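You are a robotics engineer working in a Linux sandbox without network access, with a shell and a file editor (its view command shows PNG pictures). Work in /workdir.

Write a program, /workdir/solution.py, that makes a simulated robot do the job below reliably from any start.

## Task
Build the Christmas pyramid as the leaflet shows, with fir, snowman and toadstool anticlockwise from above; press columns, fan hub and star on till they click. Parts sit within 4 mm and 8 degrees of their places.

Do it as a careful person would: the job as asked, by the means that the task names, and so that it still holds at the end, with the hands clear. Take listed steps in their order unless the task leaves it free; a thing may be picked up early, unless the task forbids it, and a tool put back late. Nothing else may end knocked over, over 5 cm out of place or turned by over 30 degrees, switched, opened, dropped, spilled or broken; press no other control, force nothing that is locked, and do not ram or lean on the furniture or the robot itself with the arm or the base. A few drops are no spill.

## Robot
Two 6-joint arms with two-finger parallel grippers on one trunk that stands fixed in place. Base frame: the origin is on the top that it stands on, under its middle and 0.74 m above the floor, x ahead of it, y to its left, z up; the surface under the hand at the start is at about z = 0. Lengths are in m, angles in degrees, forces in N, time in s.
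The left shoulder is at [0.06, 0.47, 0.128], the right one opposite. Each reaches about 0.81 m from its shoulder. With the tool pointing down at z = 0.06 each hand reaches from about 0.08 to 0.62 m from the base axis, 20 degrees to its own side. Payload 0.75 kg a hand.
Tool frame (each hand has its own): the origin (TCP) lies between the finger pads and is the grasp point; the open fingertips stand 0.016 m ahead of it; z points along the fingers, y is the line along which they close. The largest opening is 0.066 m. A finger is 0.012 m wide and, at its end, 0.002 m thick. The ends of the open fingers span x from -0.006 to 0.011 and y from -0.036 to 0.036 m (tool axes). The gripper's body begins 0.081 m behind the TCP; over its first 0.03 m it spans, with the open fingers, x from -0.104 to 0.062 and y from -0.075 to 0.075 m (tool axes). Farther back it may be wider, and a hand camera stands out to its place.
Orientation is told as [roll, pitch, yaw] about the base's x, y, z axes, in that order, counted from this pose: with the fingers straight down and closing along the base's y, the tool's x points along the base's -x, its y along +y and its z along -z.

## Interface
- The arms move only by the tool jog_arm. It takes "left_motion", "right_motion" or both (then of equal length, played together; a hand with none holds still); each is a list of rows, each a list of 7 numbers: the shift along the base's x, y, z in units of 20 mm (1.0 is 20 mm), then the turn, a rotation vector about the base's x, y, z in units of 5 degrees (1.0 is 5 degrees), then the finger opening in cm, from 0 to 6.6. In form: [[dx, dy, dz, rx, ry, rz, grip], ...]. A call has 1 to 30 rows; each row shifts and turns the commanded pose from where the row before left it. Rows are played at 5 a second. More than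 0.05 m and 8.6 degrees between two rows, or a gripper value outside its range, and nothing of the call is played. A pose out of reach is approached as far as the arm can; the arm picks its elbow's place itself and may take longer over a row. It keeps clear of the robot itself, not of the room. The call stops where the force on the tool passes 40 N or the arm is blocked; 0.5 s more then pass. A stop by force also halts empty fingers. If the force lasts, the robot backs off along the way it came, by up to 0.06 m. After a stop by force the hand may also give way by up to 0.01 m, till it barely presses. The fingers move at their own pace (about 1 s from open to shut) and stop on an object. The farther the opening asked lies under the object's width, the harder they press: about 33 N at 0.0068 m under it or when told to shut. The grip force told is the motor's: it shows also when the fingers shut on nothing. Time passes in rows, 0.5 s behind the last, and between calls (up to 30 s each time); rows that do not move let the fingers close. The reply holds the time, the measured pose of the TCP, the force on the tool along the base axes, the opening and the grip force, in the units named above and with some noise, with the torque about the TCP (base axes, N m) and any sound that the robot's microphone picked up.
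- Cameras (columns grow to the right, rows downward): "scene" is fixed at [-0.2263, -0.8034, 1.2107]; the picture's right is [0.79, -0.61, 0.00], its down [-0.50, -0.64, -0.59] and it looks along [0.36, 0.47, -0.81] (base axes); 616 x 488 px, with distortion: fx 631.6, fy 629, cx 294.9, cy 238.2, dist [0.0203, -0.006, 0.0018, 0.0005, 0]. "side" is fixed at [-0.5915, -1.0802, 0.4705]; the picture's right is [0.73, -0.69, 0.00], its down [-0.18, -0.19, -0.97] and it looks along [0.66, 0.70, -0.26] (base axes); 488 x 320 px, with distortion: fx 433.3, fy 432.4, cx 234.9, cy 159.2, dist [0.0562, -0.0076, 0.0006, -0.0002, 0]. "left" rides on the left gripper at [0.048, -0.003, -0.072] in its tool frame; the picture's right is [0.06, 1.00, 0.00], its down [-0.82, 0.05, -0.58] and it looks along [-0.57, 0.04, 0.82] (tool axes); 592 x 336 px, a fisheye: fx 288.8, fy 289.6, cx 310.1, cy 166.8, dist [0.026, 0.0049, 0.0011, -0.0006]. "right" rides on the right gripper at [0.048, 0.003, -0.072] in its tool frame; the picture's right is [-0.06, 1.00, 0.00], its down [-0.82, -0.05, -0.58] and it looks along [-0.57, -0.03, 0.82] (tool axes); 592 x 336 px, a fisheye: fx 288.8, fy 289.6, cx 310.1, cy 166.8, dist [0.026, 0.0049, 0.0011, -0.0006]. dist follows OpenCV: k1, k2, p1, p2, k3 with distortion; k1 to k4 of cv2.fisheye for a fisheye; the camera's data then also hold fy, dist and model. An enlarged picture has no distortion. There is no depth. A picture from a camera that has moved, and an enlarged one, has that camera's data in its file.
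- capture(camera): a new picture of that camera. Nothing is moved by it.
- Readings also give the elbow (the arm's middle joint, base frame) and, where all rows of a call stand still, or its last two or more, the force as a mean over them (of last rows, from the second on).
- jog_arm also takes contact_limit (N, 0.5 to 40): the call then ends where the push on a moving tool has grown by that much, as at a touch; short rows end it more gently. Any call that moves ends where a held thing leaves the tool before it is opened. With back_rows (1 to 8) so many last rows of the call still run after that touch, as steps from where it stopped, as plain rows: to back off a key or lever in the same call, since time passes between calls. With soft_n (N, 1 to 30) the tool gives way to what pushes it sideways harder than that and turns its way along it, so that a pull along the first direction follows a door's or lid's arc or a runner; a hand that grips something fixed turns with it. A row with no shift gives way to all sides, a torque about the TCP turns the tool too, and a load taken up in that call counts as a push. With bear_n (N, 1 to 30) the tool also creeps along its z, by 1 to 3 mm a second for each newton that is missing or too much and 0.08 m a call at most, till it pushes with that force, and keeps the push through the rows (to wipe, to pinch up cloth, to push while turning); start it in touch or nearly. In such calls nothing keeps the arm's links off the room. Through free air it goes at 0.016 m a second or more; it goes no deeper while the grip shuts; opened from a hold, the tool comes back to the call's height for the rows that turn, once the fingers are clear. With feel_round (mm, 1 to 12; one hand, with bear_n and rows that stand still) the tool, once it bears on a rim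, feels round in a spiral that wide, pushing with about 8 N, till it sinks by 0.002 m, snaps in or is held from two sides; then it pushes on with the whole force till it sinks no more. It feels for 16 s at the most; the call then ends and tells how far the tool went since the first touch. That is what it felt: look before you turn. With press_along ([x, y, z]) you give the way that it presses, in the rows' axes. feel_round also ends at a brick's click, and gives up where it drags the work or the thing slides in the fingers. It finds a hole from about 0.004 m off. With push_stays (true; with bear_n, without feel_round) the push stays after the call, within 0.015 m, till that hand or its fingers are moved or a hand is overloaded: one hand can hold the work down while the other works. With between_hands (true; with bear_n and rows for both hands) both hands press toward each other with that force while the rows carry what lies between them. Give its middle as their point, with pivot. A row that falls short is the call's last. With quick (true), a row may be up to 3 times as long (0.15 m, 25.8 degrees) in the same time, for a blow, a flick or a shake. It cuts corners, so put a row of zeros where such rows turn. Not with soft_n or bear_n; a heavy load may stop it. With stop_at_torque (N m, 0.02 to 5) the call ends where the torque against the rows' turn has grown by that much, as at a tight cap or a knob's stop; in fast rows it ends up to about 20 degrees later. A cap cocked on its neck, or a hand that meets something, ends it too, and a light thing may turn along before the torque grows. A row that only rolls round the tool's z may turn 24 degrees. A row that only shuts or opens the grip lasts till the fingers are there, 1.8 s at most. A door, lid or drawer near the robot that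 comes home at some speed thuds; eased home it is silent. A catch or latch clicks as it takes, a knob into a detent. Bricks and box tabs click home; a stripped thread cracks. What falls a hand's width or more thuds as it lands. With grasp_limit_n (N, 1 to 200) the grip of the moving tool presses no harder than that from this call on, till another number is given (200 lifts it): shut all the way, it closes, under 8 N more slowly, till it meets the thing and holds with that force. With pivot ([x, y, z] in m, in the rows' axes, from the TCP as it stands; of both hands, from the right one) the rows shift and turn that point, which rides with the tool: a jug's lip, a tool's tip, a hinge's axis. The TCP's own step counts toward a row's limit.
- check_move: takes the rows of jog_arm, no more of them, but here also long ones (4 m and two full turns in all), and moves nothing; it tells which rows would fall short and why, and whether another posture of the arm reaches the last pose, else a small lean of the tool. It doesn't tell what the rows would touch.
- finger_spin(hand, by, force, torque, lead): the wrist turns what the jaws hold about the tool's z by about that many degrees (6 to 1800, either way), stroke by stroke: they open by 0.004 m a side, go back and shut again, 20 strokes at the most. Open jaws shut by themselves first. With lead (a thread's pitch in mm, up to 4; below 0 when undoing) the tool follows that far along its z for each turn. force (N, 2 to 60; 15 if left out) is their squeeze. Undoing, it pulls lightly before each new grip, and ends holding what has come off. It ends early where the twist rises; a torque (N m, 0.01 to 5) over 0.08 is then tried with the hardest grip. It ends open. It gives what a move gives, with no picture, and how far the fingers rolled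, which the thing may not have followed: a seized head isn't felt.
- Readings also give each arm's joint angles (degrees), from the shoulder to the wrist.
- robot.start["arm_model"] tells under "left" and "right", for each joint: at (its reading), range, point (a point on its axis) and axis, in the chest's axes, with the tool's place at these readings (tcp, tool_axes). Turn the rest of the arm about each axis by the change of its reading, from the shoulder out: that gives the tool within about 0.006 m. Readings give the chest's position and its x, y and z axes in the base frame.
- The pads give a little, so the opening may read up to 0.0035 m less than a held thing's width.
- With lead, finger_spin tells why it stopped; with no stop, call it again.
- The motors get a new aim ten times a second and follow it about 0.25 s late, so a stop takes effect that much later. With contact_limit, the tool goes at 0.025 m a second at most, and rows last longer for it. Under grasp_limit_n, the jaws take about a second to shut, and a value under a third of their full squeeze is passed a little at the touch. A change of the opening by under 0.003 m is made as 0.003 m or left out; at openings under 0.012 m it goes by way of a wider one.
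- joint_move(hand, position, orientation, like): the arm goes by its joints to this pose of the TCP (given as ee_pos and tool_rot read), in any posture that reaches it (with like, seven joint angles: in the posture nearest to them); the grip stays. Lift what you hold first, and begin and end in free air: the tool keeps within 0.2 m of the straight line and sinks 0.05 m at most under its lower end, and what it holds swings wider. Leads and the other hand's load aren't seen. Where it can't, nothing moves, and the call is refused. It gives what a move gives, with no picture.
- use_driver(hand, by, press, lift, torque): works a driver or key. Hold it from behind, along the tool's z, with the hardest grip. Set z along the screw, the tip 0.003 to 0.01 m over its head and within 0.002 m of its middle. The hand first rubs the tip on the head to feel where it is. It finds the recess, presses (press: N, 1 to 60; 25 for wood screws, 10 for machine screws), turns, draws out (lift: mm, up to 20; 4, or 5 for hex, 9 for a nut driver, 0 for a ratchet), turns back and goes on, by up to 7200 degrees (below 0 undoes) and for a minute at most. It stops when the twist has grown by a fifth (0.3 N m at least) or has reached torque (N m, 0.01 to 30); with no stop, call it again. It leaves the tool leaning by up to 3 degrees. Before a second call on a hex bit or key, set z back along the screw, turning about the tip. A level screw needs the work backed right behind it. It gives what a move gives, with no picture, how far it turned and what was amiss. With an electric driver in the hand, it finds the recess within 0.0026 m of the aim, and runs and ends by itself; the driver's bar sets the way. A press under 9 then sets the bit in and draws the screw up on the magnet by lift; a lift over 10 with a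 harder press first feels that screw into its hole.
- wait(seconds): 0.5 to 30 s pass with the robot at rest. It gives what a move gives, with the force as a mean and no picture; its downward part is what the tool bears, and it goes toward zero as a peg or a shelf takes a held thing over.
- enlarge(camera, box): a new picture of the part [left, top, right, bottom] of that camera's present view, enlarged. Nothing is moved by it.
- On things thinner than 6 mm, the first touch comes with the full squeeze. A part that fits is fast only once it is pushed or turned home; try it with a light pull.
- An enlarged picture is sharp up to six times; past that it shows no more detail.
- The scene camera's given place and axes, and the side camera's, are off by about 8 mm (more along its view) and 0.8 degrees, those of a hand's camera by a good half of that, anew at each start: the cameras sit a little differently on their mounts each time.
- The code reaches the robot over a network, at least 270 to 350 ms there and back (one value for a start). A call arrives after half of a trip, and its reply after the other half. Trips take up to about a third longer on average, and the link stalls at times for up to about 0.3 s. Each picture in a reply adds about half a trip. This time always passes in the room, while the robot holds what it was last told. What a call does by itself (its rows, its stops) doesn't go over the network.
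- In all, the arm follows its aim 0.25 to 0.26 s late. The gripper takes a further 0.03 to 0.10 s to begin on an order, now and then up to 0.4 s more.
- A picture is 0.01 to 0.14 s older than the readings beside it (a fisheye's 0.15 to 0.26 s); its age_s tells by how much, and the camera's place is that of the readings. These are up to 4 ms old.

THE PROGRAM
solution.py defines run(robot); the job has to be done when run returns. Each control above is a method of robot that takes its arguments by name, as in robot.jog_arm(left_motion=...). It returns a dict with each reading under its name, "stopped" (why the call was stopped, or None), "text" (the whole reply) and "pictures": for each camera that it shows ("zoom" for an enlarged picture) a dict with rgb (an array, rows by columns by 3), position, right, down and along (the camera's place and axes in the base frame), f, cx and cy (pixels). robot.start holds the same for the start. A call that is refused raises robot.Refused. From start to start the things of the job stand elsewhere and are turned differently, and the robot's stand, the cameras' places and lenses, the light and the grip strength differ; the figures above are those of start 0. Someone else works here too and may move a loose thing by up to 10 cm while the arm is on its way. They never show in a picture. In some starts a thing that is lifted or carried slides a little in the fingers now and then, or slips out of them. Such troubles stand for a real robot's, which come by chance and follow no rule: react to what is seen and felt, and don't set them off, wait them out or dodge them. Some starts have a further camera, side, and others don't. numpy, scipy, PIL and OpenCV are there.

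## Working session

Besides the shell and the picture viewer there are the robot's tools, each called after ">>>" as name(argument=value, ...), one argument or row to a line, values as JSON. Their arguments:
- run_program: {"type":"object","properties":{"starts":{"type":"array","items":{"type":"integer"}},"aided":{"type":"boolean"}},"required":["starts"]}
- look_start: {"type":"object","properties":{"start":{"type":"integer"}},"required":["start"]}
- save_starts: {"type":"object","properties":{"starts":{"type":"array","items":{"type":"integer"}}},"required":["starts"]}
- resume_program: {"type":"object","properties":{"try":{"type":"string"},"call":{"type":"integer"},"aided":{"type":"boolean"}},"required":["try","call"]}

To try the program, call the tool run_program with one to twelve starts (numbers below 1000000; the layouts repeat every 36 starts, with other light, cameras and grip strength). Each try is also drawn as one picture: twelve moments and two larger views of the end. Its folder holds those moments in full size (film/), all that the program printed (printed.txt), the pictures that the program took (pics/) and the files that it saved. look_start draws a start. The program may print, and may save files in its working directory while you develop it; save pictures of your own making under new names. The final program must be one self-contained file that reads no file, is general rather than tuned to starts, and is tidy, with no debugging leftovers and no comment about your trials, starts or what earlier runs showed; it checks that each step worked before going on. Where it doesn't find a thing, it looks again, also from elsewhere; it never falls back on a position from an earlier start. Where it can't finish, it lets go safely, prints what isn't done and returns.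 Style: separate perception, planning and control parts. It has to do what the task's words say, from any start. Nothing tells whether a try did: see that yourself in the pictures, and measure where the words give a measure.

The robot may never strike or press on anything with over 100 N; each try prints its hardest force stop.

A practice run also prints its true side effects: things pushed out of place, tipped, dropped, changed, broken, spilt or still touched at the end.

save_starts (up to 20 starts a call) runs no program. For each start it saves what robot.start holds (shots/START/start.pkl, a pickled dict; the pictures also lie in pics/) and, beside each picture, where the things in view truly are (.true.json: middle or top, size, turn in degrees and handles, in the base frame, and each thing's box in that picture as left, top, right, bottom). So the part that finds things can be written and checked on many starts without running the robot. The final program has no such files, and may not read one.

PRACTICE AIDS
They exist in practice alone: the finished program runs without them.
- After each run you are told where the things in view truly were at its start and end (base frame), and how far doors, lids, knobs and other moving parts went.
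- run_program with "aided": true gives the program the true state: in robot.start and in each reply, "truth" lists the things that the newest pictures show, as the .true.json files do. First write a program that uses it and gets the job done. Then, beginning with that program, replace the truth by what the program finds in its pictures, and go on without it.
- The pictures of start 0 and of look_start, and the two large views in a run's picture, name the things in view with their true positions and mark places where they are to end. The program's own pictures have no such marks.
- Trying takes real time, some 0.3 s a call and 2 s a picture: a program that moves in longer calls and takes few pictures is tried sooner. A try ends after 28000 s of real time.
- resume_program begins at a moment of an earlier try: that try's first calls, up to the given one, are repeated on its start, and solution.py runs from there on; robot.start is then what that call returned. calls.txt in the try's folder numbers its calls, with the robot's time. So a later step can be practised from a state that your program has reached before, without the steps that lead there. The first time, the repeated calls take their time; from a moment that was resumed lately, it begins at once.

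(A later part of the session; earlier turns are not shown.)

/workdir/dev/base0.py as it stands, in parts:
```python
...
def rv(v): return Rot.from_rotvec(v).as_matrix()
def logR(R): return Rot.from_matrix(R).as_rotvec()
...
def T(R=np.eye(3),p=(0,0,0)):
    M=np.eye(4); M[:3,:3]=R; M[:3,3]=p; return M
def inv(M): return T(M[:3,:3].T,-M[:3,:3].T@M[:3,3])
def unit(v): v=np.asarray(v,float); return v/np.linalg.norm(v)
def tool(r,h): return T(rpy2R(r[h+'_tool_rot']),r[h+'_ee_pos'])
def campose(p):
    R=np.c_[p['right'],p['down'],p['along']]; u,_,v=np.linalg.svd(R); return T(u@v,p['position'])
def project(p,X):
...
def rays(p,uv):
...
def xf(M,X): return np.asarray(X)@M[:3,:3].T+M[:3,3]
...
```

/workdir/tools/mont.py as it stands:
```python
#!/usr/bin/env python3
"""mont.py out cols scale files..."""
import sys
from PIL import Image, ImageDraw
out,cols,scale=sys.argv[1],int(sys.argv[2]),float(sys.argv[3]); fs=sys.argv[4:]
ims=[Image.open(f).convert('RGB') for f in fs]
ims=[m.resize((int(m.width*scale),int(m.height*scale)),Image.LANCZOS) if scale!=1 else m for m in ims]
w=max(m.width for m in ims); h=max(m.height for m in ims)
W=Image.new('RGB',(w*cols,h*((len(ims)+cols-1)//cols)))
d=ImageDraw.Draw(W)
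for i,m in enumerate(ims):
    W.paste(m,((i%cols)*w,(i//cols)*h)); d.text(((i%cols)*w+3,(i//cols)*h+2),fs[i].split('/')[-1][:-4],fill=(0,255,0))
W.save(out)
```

```bash
mkdir -p /workdir/src; cd /workdir
python3 -c "
import pickle,sys
sys.path.insert(0,'dev')
from base0 import *
from scipy.optimize import least_squares
L=pickle.load(open('runs/007_start2/log.pkl','rb'))
s=pickle.load(open('shots/2/start.pkl','rb'))
def fk(m,q):
    M=np.eye(4)
    for a,p,q0,qi in zip(m['axis'],m['point'],m['at'],q):
        if np.linalg.norm(a)==0: continue
        R=rv(unit(a)*(qi-q0)*D); M=M@T(R,p-R@p)
    return T(np.eye(3),s['chest position'])@M@T(np.array(m['tool_axes']).T,m['tcp'])
for h in ['left','right']:
    E=[]
    for e in L:
        r=e['r']; F=fk(s['arm_model'][h],r[h+'_joint angles']); G=tool(r,h)
        E.append(np.r_[(F[:3,3]-G[:3,3])*1e3,logR(F[:3,:3]@G[:3,:3].T)/D])
    print(h,np.mean(E,0).round(2),np.std(E,0).round(2))
    m=s['arm_model'][h]; F=fk(m,[0]*7); print(F.round(4))
    M=np.eye(4)
    for a,p,q0 in zip(m['axis'],m['point'],m['at']):
        if np.linalg.norm(a)==0: continue
        print((M[:3,:3]@a).round(3),xf(M,p).round(4)); R=rv(unit(a)*(0-q0)*D); M=M@T(R,p-R@p)
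for i in range(20):
    s=pickle.load(open(f'shots/{i}/start.pkl','rb'))
    if i<6: print(s['chest position'],s['arm_model']['left']['point'][0],s['arm_model']['right']['point'][0],[(inv(tool(s,h))@campose(s['pictures'][h]))[:3,3].round(4) for h in ['left','right']],[s['pictures']['right'][k] for k in ['f','cx','cy']])
print((inv(tool(s,'left'))@campose(s['pictures']['left'])).round(4))
print((inv(tool(s,'right'))@campose(s['pictures']['right'])).round(4))
for e in L[:12]: 
    z=e['zoom'];b=e['box'];f=e['full']
    if f is None: continue
    c=np.array([[b[0],b[1]],[b[2],b[1]],[b[0],b[3]],[b[2],b[3]],[(b[0]+b[2])/2,b[1]],[(b[0]+b[2])/2,(b[1]+b[3])/2]]); print(b,z['f'],project(z,rays(f,c)).round(0).tolist())
"
```

```text
left [ 0.02 -0.19  0.15  0.02 -0.02 -0.03] [0.23 0.16 0.2  0.04 0.04 0.05]
[[ 1.000e+00  1.000e-03 -7.000e-04  1.194e-01]
 [-1.000e-03  1.000e+00 -1.000e-04  4.698e-01]
 [ 8.000e-04  1.000e-04  1.000e+00  9.279e-01]
 [ 0.000e+00  0.000e+00  0.000e+00  1.000e+00]]
[ 0.  0. -1.] [ 0.06   0.47  -0.048]
[0. 1. 0.] [0.06 0.47 0.  ]
[ 0.  1. -0.] [0.1195 0.47   0.3   ]
[-0. -0. -1.] [0.1195 0.47   0.5   ]
[0. 1. 0.] [0.1195 0.47   0.6001]
[-0.  0. -1.] [0.1195 0.4699 0.7049]
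right [ 0.21 -0.33  0.15 -0.02 -0.01 -0.01] [0.23 0.27 0.34 0.06 0.05 0.04]
[[ 1.000e+00 -9.000e-04 -7.000e-04  1.196e-01]
 [ 9.000e-04  1.000e+00 -1.000e-04 -4.703e-01]
 [ 8.000e-04  1.000e-04  1.000e+00  9.279e-01]
 [ 0.000e+00  0.000e+00  0.000e+00  1.000e+00]]
[0. 0. 1.] [ 0.06  -0.47  -0.048]
[0. 1. 0.] [ 0.06 -0.47  0.  ]
[ 0.  1. -0.] [ 0.1196 -0.4701  0.3001]
[ 0. -0.  1.] [ 0.1196 -0.47    0.5   ]
[-0.  1. -0.] [ 0.1196 -0.47    0.6   ]
[-0. -0.  1.] [ 0.1195 -0.47    0.7047]
[0.0, 0.0001, 0.1279] [0.06, 0.47, -0.048] [0.06, -0.47, -0.048] [array([ 0.0481, -0.0027, -0.0717]), array([ 0.0478,  0.002 , -0.0716])] [288.8, 310.1, 166.8]
[-0.0002, -0.0001, 0.1281] [0.06, 0.47, -0.048] [0.06, -0.47, -0.048] [array([ 0.0474, -0.0024, -0.0714]), array([ 0.0483,  0.0024, -0.0716])] [288.8, 310.1, 166.8]
[0.0001, -0.0002, 0.1281] [0.06, 0.47, -0.048] [0.06, -0.47, -0.048] [array([ 0.048 , -0.0021, -0.0715]), array([ 0.0481,  0.0022, -0.0715])] [288.8, 310.1, 166.8]
[-0.0002, -0.0001, 0.128] [0.06, 0.47, -0.048] [0.06, -0.47, -0.048] [array([ 0.048 , -0.0033, -0.0714]), array([ 0.0469,  0.002 , -0.0716])] [288.8, 310.1, 166.8]
[0.0, 0.0, 0.128] [0.06, 0.47, -0.048] [0.06, -0.47, -0.048] [array([ 0.0467, -0.0024, -0.0715]), array([ 0.0481,  0.003 , -0.0716])] [288.8, 310.1, 166.8]
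[0.0, -0.0001, 0.1279] [0.06, 0.47, -0.048] [0.06, -0.47, -0.048] [array([ 0.0465, -0.0033, -0.0713]), array([ 0.0473,  0.0037, -0.0717])] [288.8, 310.1, 166.8]
[[ 0.0603 -0.8175 -0.5728  0.0483]
 [ 0.9982  0.0488  0.0354 -0.003 ]
 [-0.001  -0.5739  0.8189 -0.0719]
 [ 0.      0.      0.      1.    ]]
[[-0.0597 -0.8172 -0.5733  0.0471]
 [ 0.9982 -0.0494 -0.0334  0.002 ]
 [-0.001  -0.5742  0.8187 -0.0716]
 [ 0.      0.      0.      1.    ]]
[263, 0, 354, 91] 1553.4 [[21.0, -0.0], [571.0, 1.0], [45.0, 588.0], [549.0, 588.0], [296.0, 9.0], [297.0, 319.0]]
[261, 0, 353, 92] 1537.2 [[20.0, -0.0], [571.0, 2.0], [45.0, 588.0], [549.0, 589.0], [296.0, 10.0], [297.0, 319.0]]
[255, 0, 347, 92] 1530.1 [[21.0, -0.0], [570.0, 7.0], [49.0, 587.0], [551.0, 590.0], [297.0, 12.0], [300.0, 320.0]]
[227, 0, 397, 169] 875.2 [[-0.0, 4.0], [592.0, 2.0], [30.0, 589.0], [560.0, 589.0], [295.0, 21.0], [295.0, 328.0]]
[234, 0, 345, 110] 1289.0 [[14.0, -0.0], [577.0, 16.0], [51.0, 587.0], [561.0, 591.0], [300.0, 19.0], [306.0, 326.0]]
[198, 0, 377, 178] 822.0 [[-0.0, 0.0], [592.0, 20.0], [41.0, 591.0], [569.0, 590.0], [304.0, 29.0], [310.0, 331.0]]
[284, 0, 393, 109] 1290.3 [[18.0, 22.0], [573.0, -0.0], [30.0, 592.0], [533.0, 585.0], [290.0, 22.0], [282.0, 327.0]]
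[283, 0, 392, 109] 1291.5 [[18.0, 21.0], [574.0, -0.0], [31.0, 592.0], [534.0, 586.0], [291.0, 21.0], [282.0, 326.0]]
[160, 0, 373, 212] 667.2 [[-0.0, 2.0], [592.0, 40.0], [45.0, 590.0], [576.0, 582.0], [314.0, 43.0], [324.0, 332.0]]
[289, 23, 366, 100] 1909.3 [[17.0, 11.0], [574.0, -0.0], [27.0, 591.0], [549.0, 587.0], [293.0, 12.0], [289.0, 315.0]]
[234, 25, 301, 93] 2103.3 [[23.0, -0.0], [564.0, 26.0], [58.0, 580.0], [568.0, 592.0], [298.0, 18.0], [310.0, 315.0]]
```

```bash
cd /workdir/src; cat > 10_maths.py <<'E'
# ----------------------------------------------------------------------------
# Geometry
# ----------------------------------------------------------------------------

MM = 0.001
DEG = np.pi / 180
EX, EY, EZ = np.eye(3)
TOOL_DOWN = np.diag([-1.0, 1.0, -1.0])


def unit(v):
    v = np.asarray(v, float)
    return v / (np.linalg.norm(v, axis=-1, keepdims=True) + 1e-12)


def norm(v):
    return float(np.linalg.norm(v))


def wrap(angle, period=2 * np.pi):
    return (angle + period / 2) % period - period / 2


def skew(v):
    return np.array([[0, -v[2], v[1]], [v[2], 0, -v[0]], [-v[1], v[0], 0.0]])


def rot(vector):
    """Rotation matrix of a rotation vector."""
    return cv2.Rodrigues(np.asarray(vector, float))[0]


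def rotvec(matrix):
    return Rotation.from_matrix(matrix).as_rotvec()


def turn_between(a, b):
    """The shortest rotation that takes direction a to direction b."""
    a, b = unit(a), unit(b)
    axis = np.cross(a, b)
    if norm(axis) < 1e-9:
        axis = np.cross(a, EX if abs(a[0]) < 0.9 else EY)
    return rot(unit(axis) * np.arccos(np.clip(a @ b, -1, 1)))


def angle_between(a, b):
    return float(np.arccos(np.clip(unit(a) @ unit(b), -1, 1)))


def frame(rotation=None, origin=(0, 0, 0)):
    pose = np.eye(4)
    if rotation is not None:
        pose[:3, :3] = rotation
    pose[:3, 3] = origin
    return pose


def upright(origin, yaw=0.0):
    return frame(rot(EZ * yaw), origin)


def heading(pose):
    return float(np.arctan2(pose[1, 0], pose[0, 0]))


def inverse(pose):
    return frame(pose[:3, :3].T, -pose[:3, :3].T @ pose[:3, 3])


def apply(pose, points):
    return np.asarray(points, float) @ pose[:3, :3].T + pose[:3, 3]


def shifted(pose, shift):
    return frame(pose[:3, :3], pose[:3, 3] + shift)


def nudged(pose, twist):
    """The pose shifted by twist[:3] and turned about its origin by twist[3:]."""
    return frame(rot(twist[3:]) @ pose[:3, :3], pose[:3, 3] + twist[:3])


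def twist_between(start, end):
    return np.r_[end[:3, 3] - start[:3, 3], rotvec(end[:3, :3] @ start[:3, :3].T)]


def polar(radius, angle, z=0.0):
    return np.array([radius * np.cos(angle), radius * np.sin(angle), z])


E
cat > 20_mesh.py <<'E'
# ----------------------------------------------------------------------------
# Perception: solid models
# ----------------------------------------------------------------------------

TABLE, WOOD, PALE, BROWN, GOLD, STEEL, WHITE, RED, GREEN, BLACK, HOLLOW = range(11)


class Mesh:
    """A closed skin lofted over rings (mm); a ring of one point is an apex."""

    def __init__(self, rings, paints, closed=False):
        rings = [np.atleast_2d(np.asarray(ring, float)) for ring in rings]
        count = max(len(ring) for ring in rings)
        first = np.cumsum([0] + [len(ring) for ring in rings])
        index = [first[i] + np.arange(count) % len(ring) for i, ring in enumerate(rings)]
        if closed:
            index.append(index[0])
        faces, paint = [], []
        for low, high, colour in zip(index, index[1:], np.broadcast_to(paints, len(index) - 1)):
            for face in (np.c_[low, np.roll(low, -1), np.roll(high, -1)],
                         np.c_[low, np.roll(high, -1), high]):
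                if len(set(face[0])) == 3:
                    faces.append(face)
                    paint.append(np.full(count, colour))
        self.verts = np.vstack(rings) * MM
        self.faces = np.vstack(faces)
        self.paint = np.concatenate(paint)
        a, b, c = self.verts[self.faces.T]
        if np.sum(np.cross(a, b) * c) < 0:
            self.faces = self.faces[:, ::-1]
            a, c = c, a
        self.normals = unit(np.cross(b - a, c - a))
        self.centre = (self.verts.min(0) + self.verts.max(0)) / 2
        self.radius = np.linalg.norm(self.verts - self.centre, axis=1).max()
        halves = np.sort(np.stack([self.faces, np.roll(self.faces, -1, 1)], 2).reshape(-1, 2), 1)
        order = np.lexsort(halves.T)
        self.edges = halves[order[::2]]
        self.sides = (order // 3).reshape(-1, 2)
        left, right = self.sides.T
        bent = np.sum(self.normals[left] * self.normals[right], 1) < np.cos(33 * DEG)
        self.marked = bent | (self.paint[left] != self.paint[right])

    def facing(self, eye):
        return np.sum(self.normals * (eye - self.verts[self.faces[:, 0]]), 1) > 0

    def visible_edges(self, eye):
        """Vertex pairs of the outline and of the creases that face the eye."""
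        left, right = self.facing(eye)[self.sides.T]
        return self.edges[(left != right) | (left & self.marked)]

    def cast(self, eye, rays):
        """Indices of the rays that hit, with the distance and the face of each hit."""
        towards = self.centre - eye
        near = np.flatnonzero(towards @ towards - np.maximum(rays @ towards, 0) ** 2 < self.radius ** 2)
        front = np.flatnonzero(self.facing(eye)) if len(near) else []
        if len(front) == 0:
            return near[:0], np.zeros(0), near[:0]
        a, b, c = self.verts[self.faces[front].T] - eye
        beams = rays[near].astype(np.float32)
        inside = np.ones((len(near), len(front)), bool)
        for p, q in ((a, b), (b, c), (c, a)):
            inside &= beams @ unit(np.cross(p, q)).astype(np.float32).T <= 0
        ray, face = np.nonzero(inside)
        normal = self.normals[front[face]]
        depth = np.sum(normal * a[face], 1) / np.minimum(np.sum(normal * rays[near[ray]], 1), -1e-9)
        order = np.lexsort((depth, ray))
        nearest = order[np.diff(ray[order], prepend=-1) != 0]
        return near[ray[nearest]], depth[nearest], front[face[nearest]]


def lathe(profile, paints, at=(0, 0, 0), sides=24, closed=False):
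    """A turned piece from its (radius, height) profile."""
    angles = np.arange(sides) * 2 * np.pi / sides
    circle = np.c_[np.cos(angles), np.sin(angles), np.zeros(sides)]
    return Mesh([(circle * r if r else 0) + EZ * z + at for r, z in profile], paints, closed)


def loft(rings, paint, place=np.eye(4)):
    """A piece with flat ends over convex rings."""
    rings = [apply(place, ring) for ring in rings]
    return Mesh([rings[0].mean(0)] + rings + [rings[-1].mean(0)], paint)


def oblong(x0, x1, y0, y1, z):
    return np.array([[x0, y0, z], [x1, y0, z], [x1, y1, z], [x0, y1, z]], float)


def block(x0, x1, y0, y1, z0, z1, paint, place=np.eye(4)):
    return loft([oblong(x0, x1, y0, y1, z0), oblong(x0, x1, y0, y1, z1)], paint, place)


E
cat > 40_vision.py <<'E'
# ----------------------------------------------------------------------------
# Perception: pictures, and the fit of a model's edges to them
# ----------------------------------------------------------------------------

class Lens:
    """Projection of a pinhole, a radially distorted or a fisheye camera."""

    def __init__(self, picture):
        self.focal = np.array([picture["f"], picture.get("fy", picture["f"])], float)
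        self.centre = np.array([picture["cx"], picture["cy"]], float)
        self.model = picture.get("model")
        self.dist = picture.get("dist")
        self.size = np.array(picture["rgb"].shape[1::-1])

    def _stretch(self, radius):
        k, square = self.dist, radius * radius
        if self.model == "fisheye":
            return 1 + square * (k[0] + square * (k[1] + square * (k[2] + square * k[3])))
        return 1 + square * (k[0] + square * k[1]) if self.model else np.ones_like(radius)

    def project(self, points):
        points = np.atleast_2d(points)
        aside = np.hypot(points[:, 0], points[:, 1]) + 1e-12
        if self.model == "fisheye":
            radius = np.minimum(np.arctan2(aside, points[:, 2]), 1.8)
        else:
            radius = np.minimum(aside / np.maximum(points[:, 2], 1e-6), 2.5)
        return points[:, :2] * (radius * self._stretch(radius) / aside)[:, None] * self.focal + self.centre

    def rays(self, pixels):
        flat = (np.atleast_2d(pixels) - self.centre) / self.focal
        seen = np.hypot(flat[:, 0], flat[:, 1]) + 1e-12
        radius = seen
        for _ in range(6 if self.model else 0):
            radius = seen / self._stretch(radius)
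        angle = radius if self.model == "fisheye" else np.arctan(radius)
        return np.c_[flat * (np.sin(angle) / seen)[:, None], np.cos(angle)]

    def shows(self, pixels, margin=0):
        return np.all((pixels >= margin) & (pixels <= self.size - 1 - margin), axis=-1)


def told_pose(picture):
    """The camera pose that comes with a picture."""
    u, _, v = np.linalg.svd(np.c_[picture["right"], picture["down"], picture["along"]])
    return frame(u @ v, picture["position"])


def tones(rgb):
    """Per pixel: log red/green, log blue/green and log brightness."""
    logs = np.log(cv2.GaussianBlur(rgb.astype(np.float32), (0, 0), 0.8) + 14)
    return np.dstack([logs[..., 0] - logs[..., 1], logs[..., 2] - logs[..., 1], logs.mean(2)])


def likeness(tone):
    """How well each tone suits each paint, relative to the paint that suits it best."""
    flat = tone.reshape(-1, 3)
    cost = np.empty((len(PAINT_TONES), len(flat)), np.float32)
    for paint, (mean, whiten, bias) in enumerate(PAINT_TONES):
        cost[paint] = 3 * np.log1p(np.sum(((flat - mean) @ whiten) ** 2, 1) / 6) + bias
    return np.exp(cost.min(0) - cost).reshape((-1,) + tone.shape[:-1])


def sample(image, pixels):
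    pixels = pixels.astype(np.float32)
    return cv2.remap(image, pixels[..., 0], pixels[..., 1], cv2.INTER_LINEAR, borderMode=cv2.BORDER_REPLICATE)


class View:
    """A picture with the pose of its camera and the bodies that ride with that camera."""

    def __init__(self, picture, pose, tint=(0, 0, 0), riders=()):
        self.rgb = picture["rgb"]
        self.lens = Lens(picture)
        self.pose = pose
        self.riders = list(riders)
        self.tone = tones(self.rgb) - np.asarray(tint, np.float32)
        self._paints = None

    @property
    def paints(self):
        if self._paints is None:
            self._paints = likeness(self.tone)
        return self._paints

    @property
    def eye(self):
        return self.pose[:3, 3]

    def project(self, points):
        return self.lens.project(apply(inverse(self.pose), np.atleast_2d(points)))

    def rays(self, pixels):
        return self.lens.rays(pixels) @ self.pose[:3, :3].T

    def on_level(self, pixels, height):
        rays = self.rays(pixels)
        return self.eye + rays * ((height - self.eye[2]) / np.minimum(rays[:, 2:], -0.02))

    def scale(self, point):
        """Pixels per metre at a point."""
        return self.lens.focal[0] / norm(point - self.eye)

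    def cast(self, pixels, bodies):
        """Distance, paint, normal and body number of what each pixel would show."""
        rays = self.rays(pixels)
        depth = np.full(len(rays), 9.0)
        paint = np.full(len(rays), TABLE)
        normal = np.zeros((len(rays), 3))
        owner = np.full(len(rays), -1)
        for number, (meshes, pose) in enumerate(bodies):
            eye, beams = apply(inverse(pose), self.eye), rays @ pose[:3, :3]
            for mesh in meshes:
                hit, distance, face = mesh.cast(eye, beams)
                nearer = distance < depth[hit]
                hit, face = hit[nearer], face[nearer]
                depth[hit], paint[hit], owner[hit] = distance[nearer], mesh.paint[face], number
                normal[hit] = mesh.normals[face] @ pose[:3, :3].T
        return depth, paint, normal, owner


class Outline:
    """Points along the edges that a body would show in a view, with the paints on both sides."""

    def __init__(self, view, meshes, pose, scenery=(), most=450):
        eye = apply(inverse(pose), view.eye)
        ends = np.vstack([mesh.verts[mesh.visible_edges(eye)] for mesh in meshes])
        tips = view.project(apply(pose, ends.reshape(-1, 3))).reshape(-1, 2, 2)
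        span = np.clip(tips, -30, view.lens.size + 30)
        length = np.linalg.norm(tips[:, 1] - tips[:, 0], axis=1)
        length *= np.all(np.abs(span[:, 1] - span[:, 0]) + (span[:, 0] == tips[:, 0]) > 0, 1)
        total = np.cumsum(np.minimum(length, 900))
        spacing = max(2.5, total[-1] / most / 1.5)
        marks = np.arange(spacing / 2, total[-1], spacing)
        edge = np.searchsorted(total, marks)
        share = ((total[edge] - marks) / np.minimum(length[edge], 900))[:, None]
        points = ends[edge, 0] * share + ends[edge, 1] * (1 - share)
        world = apply(pose, points)
        pixels = view.project(world)
        along = unit(view.project(apply(pose, points + 1e-4 * unit(ends[edge, 1] - ends[edge, 0]))) - pixels)
        across = np.c_[-along[:, 1], along[:, 0]]
        bodies = [(meshes, pose)] + list(scenery) + view.riders
        probes = np.vstack([pixels, pixels - 1.6 * across, pixels + 1.6 * across])
        depth, paint, normal, owner = (np.stack(np.split(x, 3)) for x in view.cast(probes, bodies))
        keep = view.lens.shows(pixels, 3) & (depth[0] > np.linalg.norm(world - view.eye, axis=1) - 0.6 * MM)
        keep &= (owner[1] == 0) | (owner[2] == 0)
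        self.step = np.abs(depth[1] - depth[2]) > 3 * MM + 8 / view.scale(pose[:3, 3])
        keep &= (paint[1] != paint[2]) | self.step | (np.sum(normal[1] * normal[2], 1) < 0.8)
        self.view, self.step, self.source = view, self.step[keep], (edge[keep], share[keep])
        self.points, self.pixels, self.across = points[keep], pixels[keep], across[keep]
        self.paint, self.own = paint[1:, keep], owner[1:, keep] == 0
        self.plain = self.paint[0] != self.paint[1]

    def __len__(self):
        return len(self.points)

    def _suits(self, pixels, side):
        """Likeness of the pixels (one row a point) to the paint expected on that side."""
        x, y = np.moveaxis(np.clip(np.rint(pixels), 0, self.view.lens.size - 1).astype(int), -1, 0)
        value = self.view.paints[self.paint[side][:, None], y, x]
        floor = np.where(self.own[side], 0.04, 0.2)[:, None]
        return floor + (1 - floor) * value

    def find_edges(self, reach):
        """Offsets and merits of the likeliest picture edges on the normal of each point."""
        offsets = np.arange(-reach - 2, reach + 3.0)
        line = self.pixels[:, None] + self.across[:, None] * offsets[:, None]
        along = np.c_[self.across[:, 1], -self.across[:, 0]][:, None]
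        tone = sum(sample(self.view.tone, line + k * along) for k in (-1.3, 0, 1.3)) / 3
        weights = np.where(self.plain[:, None], [1.0, 1.0, 0.6], [0.3, 0.3, 1.0])[:, None]
        slope = np.linalg.norm((tone[:, 2:] - tone[:, :-2]) * weights, axis=2)
        before, here, after = slope[:, :-2], slope[:, 1:-1], slope[:, 2:]
        peak = (here >= before) & (here > after)
        place = offsets[2:-2] + 0.5 * (after - before) / np.maximum(2 * here - before - after, 1e-6) * peak
        spots = self.pixels[:, None] + self.across[:, None] * place[..., None]
        merit = peak * here ** 2 / (here ** 2 + 0.07 ** 2) * self.view.lens.shows(spots, 2)
        merit *= self._suits(spots - 2.5 * self.across[:, None], 0) * self._suits(spots + 2.5 * self.across[:, None], 1)
        best = np.argsort(-merit, 1)[:, :8]
        return np.take_along_axis(place, best, 1), np.take_along_axis(merit, best, 1)

    def best_shift(self, reach):
        """The shift in the picture that suits the paints best, and its score."""
        step = max(1.0, reach / 16)
        grid = np.arange(-reach, reach + 0.1, step)
        shifts = np.stack(np.meshgrid(grid, grid), -1).reshape(-1, 2)
        score = np.zeros(len(shifts))
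        spots = self.pixels[:, None] + shifts
        for depth in (0.8 * step + 1, 2 * step + 2):
            offset = depth * self.across[:, None]
            score += (self._suits(spots - offset, 0) * self._suits(spots + offset, 1))[self.plain].sum(0)
        score *= (1 - 0.1 * np.sum(shifts ** 2, 1) / reach ** 2) / (2 * max(self.plain.sum(), 1))
        return shifts[score.argmax()], score.max()

    def misfit(self, pose):
        """Offset of each point along its normal at another pose, and its rate with a twist."""
        world = apply(pose, self.points)
        pixels = self.view.project(world)
        rate = np.stack([np.sum((self.view.project(world + 1e-5 * axis) - pixels) * self.across, 1)
                         for axis in np.eye(3)], 1) / 1e-5
        return np.sum((pixels - self.pixels) * self.across, 1), np.c_[rate, np.cross(world - pose[:3, 3], rate)]


def spread(shift, tilt, spin=None, rise=None):
    """Information matrix of a pose that is known within these limits (m, degrees)."""
    sigma = [shift, shift, shift if rise is None else rise, tilt * DEG, tilt * DEG,
             (tilt if spin is None else spin) * DEG]
    return np.diag(1 / np.square(sigma))


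Fit = namedtuple("Fit", "pose information quality count")
NO_FIT = Fit(None, np.zeros((6, 6)), 0.0, 0)


def fit_body(views, meshes, guess, prior, scenery=(), reach=3 * MM, start=None, most=450):
    """Refine the pose of a body till its edges lie on those of the pictures."""
    pose = guess if start is None else start
    for sharpen in (1, 0.35, 0):
        tracks = []
        for view in views:
            outline = Outline(view, meshes, pose, scenery, most)
            if len(outline) >= 8:
                scale = view.scale(apply(pose, outline.points.mean(0)))
                width = float(np.clip(sharpen * reach * scale, 3, 60))
                tracks.append((outline, width, 0.7 + 0.07 * MM * scale, *outline.find_edges(int(width) + 2)))
        if not tracks:
            return NO_FIT
        for narrow in (0.6, 0.5, 0.4, 0.3, 0.25, 0.2, 0.2):
            information, pull, hits = np.zeros((6, 6)), np.zeros(6), []
            for outline, width, blur, places, merits in tracks:
                offset, rate = outline.misfit(pose)
                sigma = max(narrow * width, blur)
                errors = places - offset[:, None]
                votes = merits * np.exp(-0.5 * (errors / sigma) ** 2)
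                weight = 1 / (votes.sum(1) + 0.12) / (4 * sigma ** 2)
                information += rate.T @ (rate * (weight * votes.sum(1))[:, None])
                pull += rate.T @ (weight * (votes * errors).sum(1))
                hit = (merits * np.exp(-0.5 * (errors / (1.5 * blur)) ** 2)).max(1)
                hits.append(np.c_[np.minimum(hit / 0.4, 1), np.where(outline.plain, 1, 0.25)])
            pose = nudged(pose, np.linalg.solve(information + prior, pull - prior @ twist_between(guess, pose)))
    hits = np.vstack(hits)
    return Fit(pose, information, float(np.average(hits[:, 0], weights=hits[:, 1])), len(hits))


def slide_to_match(view, meshes, pose, reach, scenery=(), level=False):
    """Shift a pose across the line of sight (or on its level) to where the paints suit best."""
    outline = Outline(view, meshes, pose, scenery, most=160)
    if outline.plain.sum() < 8:
        return pose, 0.0
    middle = apply(pose, outline.points.mean(0))
    shift, score = outline.best_shift(max(3.0, reach * view.scale(middle)))
    pixel = view.project(middle) + shift
    moved = view.on_level(pixel, middle[2]) if level else view.eye + view.rays(pixel) * norm(middle - view.eye)
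    return shifted(pose, moved[0] - middle), score


E
cat > 00_head.py <<'E'
"""Builds the Christmas pyramid with two arms, in the order of the leaflet."""

from collections import namedtuple

import cv2
import numpy as np
from scipy.spatial.transform import Rotation

E
cat > 35_paints.py <<'E'
def paint_tones():
    """Mean tone of each paint, and its spread along and across its line of shading."""
    table = {
        TABLE: (-0.10, 0.13, 4.95, 0.06, 0.06, 0.35), WOOD: (0.22, -0.33, 5.0, 0.06, 0.10, 0.4),
        PALE: (0.14, -0.22, 5.1, 0.05, 0.08, 0.4), BROWN: (0.36, -0.25, 4.55, 0.07, 0.08, 0.35),
        GOLD: (0.25, -0.8, 4.9, 0.12, 0.25, 0.45), STEEL: (0.0, 0.02, 4.8, 0.12, 0.15, 0.5),
        WHITE: (0.03, -0.03, 5.3, 0.04, 0.05, 0.25), RED: (1.0, 0.0, 4.3, 0.25, 0.1, 0.4),
        GREEN: (-0.4, -0.3, 4.3, 0.15, 0.12, 0.45), BLACK: (0.0, 0.0, 3.6, 0.07, 0.07, 0.3),
        HOLLOW: (0.25, -0.2, 3.7, 0.2, 0.2, 0.35)}
    return [(np.float32(v[:3]), np.float32(np.diag(1 / np.array(v[3:]))), 0.5 * np.log(np.prod(v[3:])))
            for _, v in sorted(table.items())]


PAINT_TONES = paint_tones()


E
cat > ../dev/eng.py <<'E'
import glob,os,pickle,time,sys,json
for _f in sorted(glob.glob('/workdir/src/*.py')):
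    exec(compile(open(_f).read(),_f,'exec'),globals())
np.set_printoptions(precision=3,suppress=True,linewidth=170)
def overlay(view,bodies,scenery=(),up=1,crop=False):
    im=np.ascontiguousarray(view.rgb[...,::-1]); im=cv2.resize(im,None,fx=up,fy=up,interpolation=cv2.INTER_CUBIC)
    allp=[]
    for i,(m,p) in enumerate(bodies):
        if p is None: continue
        o=Outline(view,m,p,list(scenery)+[b for j,b in enumerate(bodies) if j!=i and b[1] is not None],most=700)
        for u,pl in zip(o.pixels,o.plain):
            cv2.circle(im,tuple(np.rint(((u+.5)*up-.5)*8).astype(int)),6,(0,255,0) if pl else (255,0,255),-1,cv2.LINE_AA,3)
        allp.append(o.pixels)
    if crop and allp and len(np.vstack(allp)):
        a=np.vstack(allp)*up; c=(a.min(0)+a.max(0))/2; w=max(np.ptp(a,axis=0).max()*0.62,40)
        M=np.array([[crop/2/w,0,-(c[0]-w)*crop/2/w],[0,crop/2/w,-(c[1]-w)*crop/2/w]]); im=cv2.warpAffine(im,M,(crop,crop),flags=cv2.INTER_LINEAR)
    return im
def sheet(ims,out='/tmp/a.png',cols=3,size=None,labels=None):
    if size: ims=[cv2.resize(m,None,fx=size/max(m.shape[:2]),fy=size/max(m.shape[:2]),interpolation=cv2.INTER_AREA) for m in ims]
    h=max(m.shape[0] for m in ims); w=max(m.shape[1] for m in ims)
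    W=np.zeros((h*((len(ims)+cols-1)//cols),w*cols,3),np.uint8)
    for i,m in enumerate(ims):
        y,x=i//cols*h,i%cols*w; W[y:y+m.shape[0],x:x+m.shape[1]]=m
        cv2.putText(W,str(labels[i] if labels else i),(x+3,y+13),0,0.45,(0,255,255),1,cv2.LINE_AA)
    cv2.imwrite(out,W)
def loadpic(path):
    p=json.load(open(path[:-4]+'.json')); p['rgb']=cv2.imread(path)[...,::-1].copy(); return p
E
cat > ../dev/shapefit.py <<'E'
from eng import *
def shapefit(make,P,obs,free=None,rounds=4,sig=2.0,reach=1.5*MM,verbose=True):
    """obs: list of dict(view,pose,prior,guess,scenery). P: dict of params (mm)."""
    P=dict(P); free=free or list(P); P0=dict(P)
    for rd in range(rounds):
        meshes=make(P); V=[np.vstack([m.verts for m in make({**P,k:P[k]+0.01})]) for k in free]
        V0=np.vstack([m.verts for m in meshes]); dV=(np.array(V)-V0)/0.01
        off=np.cumsum([0]+[len(m.verts) for m in meshes])
        H=np.eye(len(free))/sig**2; g=np.array([(P0[k]-P[k]) for k in free])/sig**2; qs=[]
        wid=max(0.25*MM,reach*0.6**rd)
        for o in obs:
            v=o['view']; f=fit_body([v],meshes,o['guess'],o['prior'],o.get('scenery',()),reach=2*wid,start=o['pose'])
            if f.pose is None: qs.append(0); continue
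            o['pose']=f.pose; o['fit']=f; qs.append(f.quality)
            ol=Outline(v,meshes,f.pose,o.get('scenery',()),most=1500)
            eye=apply(inverse(f.pose),v.eye); E=np.vstack([m.visible_edges(eye)+k for m,k in zip(meshes,off)])
            e,sh=ol.source; dX=dV[:,E[e,0]]*sh+dV[:,E[e,1]]*(1-sh)
            s=max(1.0,wid*v.scale(f.pose[:3,3])*0.6); pl,me=ol.find_edges(int(2.5*s)+2)
            _,rate=ol.misfit(f.pose); Js=np.einsum('kni,ni->nk',dX@f.pose[:3,:3].T,rate[:,:3])
            votes=me*np.exp(-.5*(pl/s)**2); w=1/(votes.sum(1)+.12)/4
            J=np.c_[Js,rate]; A=J.T@(J*(w*votes.sum(1))[:,None]); b=J.T@(w*(votes*pl).sum(1)); n=len(free)
            A[n:,n:]+=o['prior']; b[n:]-=o['prior']@twist_between(o['guess'],f.pose)
            K=A[:n,n:]@np.linalg.inv(A[n:,n:]); H+=A[:n,:n]-K@A[n:,:n]; g+=b[:n]-K@b[n:]
        d=np.linalg.solve(H,g)
        for k,x in zip(free,d): P[k]+=x
    sd=np.sqrt(np.diag(np.linalg.inv(H)))
    if verbose:
        print('q',np.round(np.percentile(qs,[0,25,50,100]),2)); print(', '.join(f'{k}={P[k]:.2f}'+(f'(?{s:.1f})' if s>0.15 else '') for k,s in zip(free,sd)))
    return P
E
cat > ../dev/f_base.py <<'E'
from shapefit import *
def make(P):
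    g=type('P',(),P); h=g.h
    ms=[lathe([(0,0),(g.R,0),(g.R,g.hc),(g.Rt,h),(0,h)],BROWN,sides=64)]
    ms.append(lathe([(0,h-1),(g.wr,h-1),(g.wr,g.wh),(0,g.wh)],GOLD))
    ms.append(lathe([(0,g.wh),(g.pr,g.wh),(g.pr,g.ph-g.pc),(g.pt,g.ph),(0,g.ph)],STEEL,sides=16))
    for k in range(3):
        a=k*120*DEG
        ms.append(lathe([(0,h),(g.gr,h),(g.gr,g.gh-g.gc),(g.gt,g.gh),(0,g.gh)],WOOD,at=polar(g.gR,a),sides=16))
        ms.append(lathe([(0,h),(g.dr,h),(g.dr,g.dh),(g.cr,g.dh),(g.cr,g.ch),(g.ci,g.ch),(g.ci,g.dh),(0,g.dh)],[GOLD]*5+[HOLLOW]*2,at=polar(g.cR,a+60*DEG)))
    return ms
P=dict(R=105,hc=16,Rt=103,h=20,wr=11.5,wh=23,pr=2.5,ph=45,pc=1,pt=1.5,gr=4,gh=33,gc=1,gt=3,gR=69,dr=16,dh=23,cr=10,ch=38,ci=7.5,cR=86)
if __name__=='__main__':
    obs=[]
    def add(pic,c,yaw,name):
        v=View(pic,told_pose(pic)); ms=make(P); best=None
        for dy in (0,30,60,90):
            G=upright([c[0],c[1],0],(yaw+dy)*DEG); S,sc=slide_to_match(v,ms,G,0.04)
            f=fit_body([v],ms,G,spread(0.03,5,20),reach=8*MM,start=S)
            if best is None or f.quality>best[0].quality: best=(f,G,dy)
        f,G,dy=best; print(name,dy,round(f.quality,2),f.count,twist_between(G,f.pose)*[1e3,1e3,1e3,57,57,57])
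        obs.append(dict(view=v,pose=f.pose,guess=G,prior=spread(0.03,5,20)))
    t=time.time()
    for n in ['003','007']: add(loadpic(f'/workdir/runs/004_start0/pics/{n}_zoom.png'),[.318,-.042],-90,n)
    add(loadpic('/workdir/runs/002_start0/pics/006_zoom.png'),[.318,-.042],-90,'scene')
    L=pickle.load(open('/workdir/runs/007_start2/log.pkl','rb'))
    for i in (8,11,12): add(L[i]['zoom'],[.381,.027],-178,i)
    print(time.time()-t)
    sheet([overlay(o['view'],[(make(P),o['pose'])]) for o in obs])
E
cd ../dev; timeout 300 python3 f_base.py
```

```text
003 90 0.55 585 [ 22.168 -12.145   0.032  -3.42   -2.67   -2.957]
007 90 0.47 377 [ 3.339  3.543  2.574 -1.135 -1.361 -0.967]
scene 90 0.53 574 [-15.936 -13.593  -3.18   -0.188   0.599  -0.395]
8 90 0.61 522 [-22.426  -8.298   3.511   1.065   4.875  -3.886]
11 90 0.41 575 [-36.334 -28.822   2.272   1.282   2.773  -4.708]
12 90 0.52 588 [-17.939 -28.259   4.22   -1.363   3.778  -6.934]
2.7487614154815674
```

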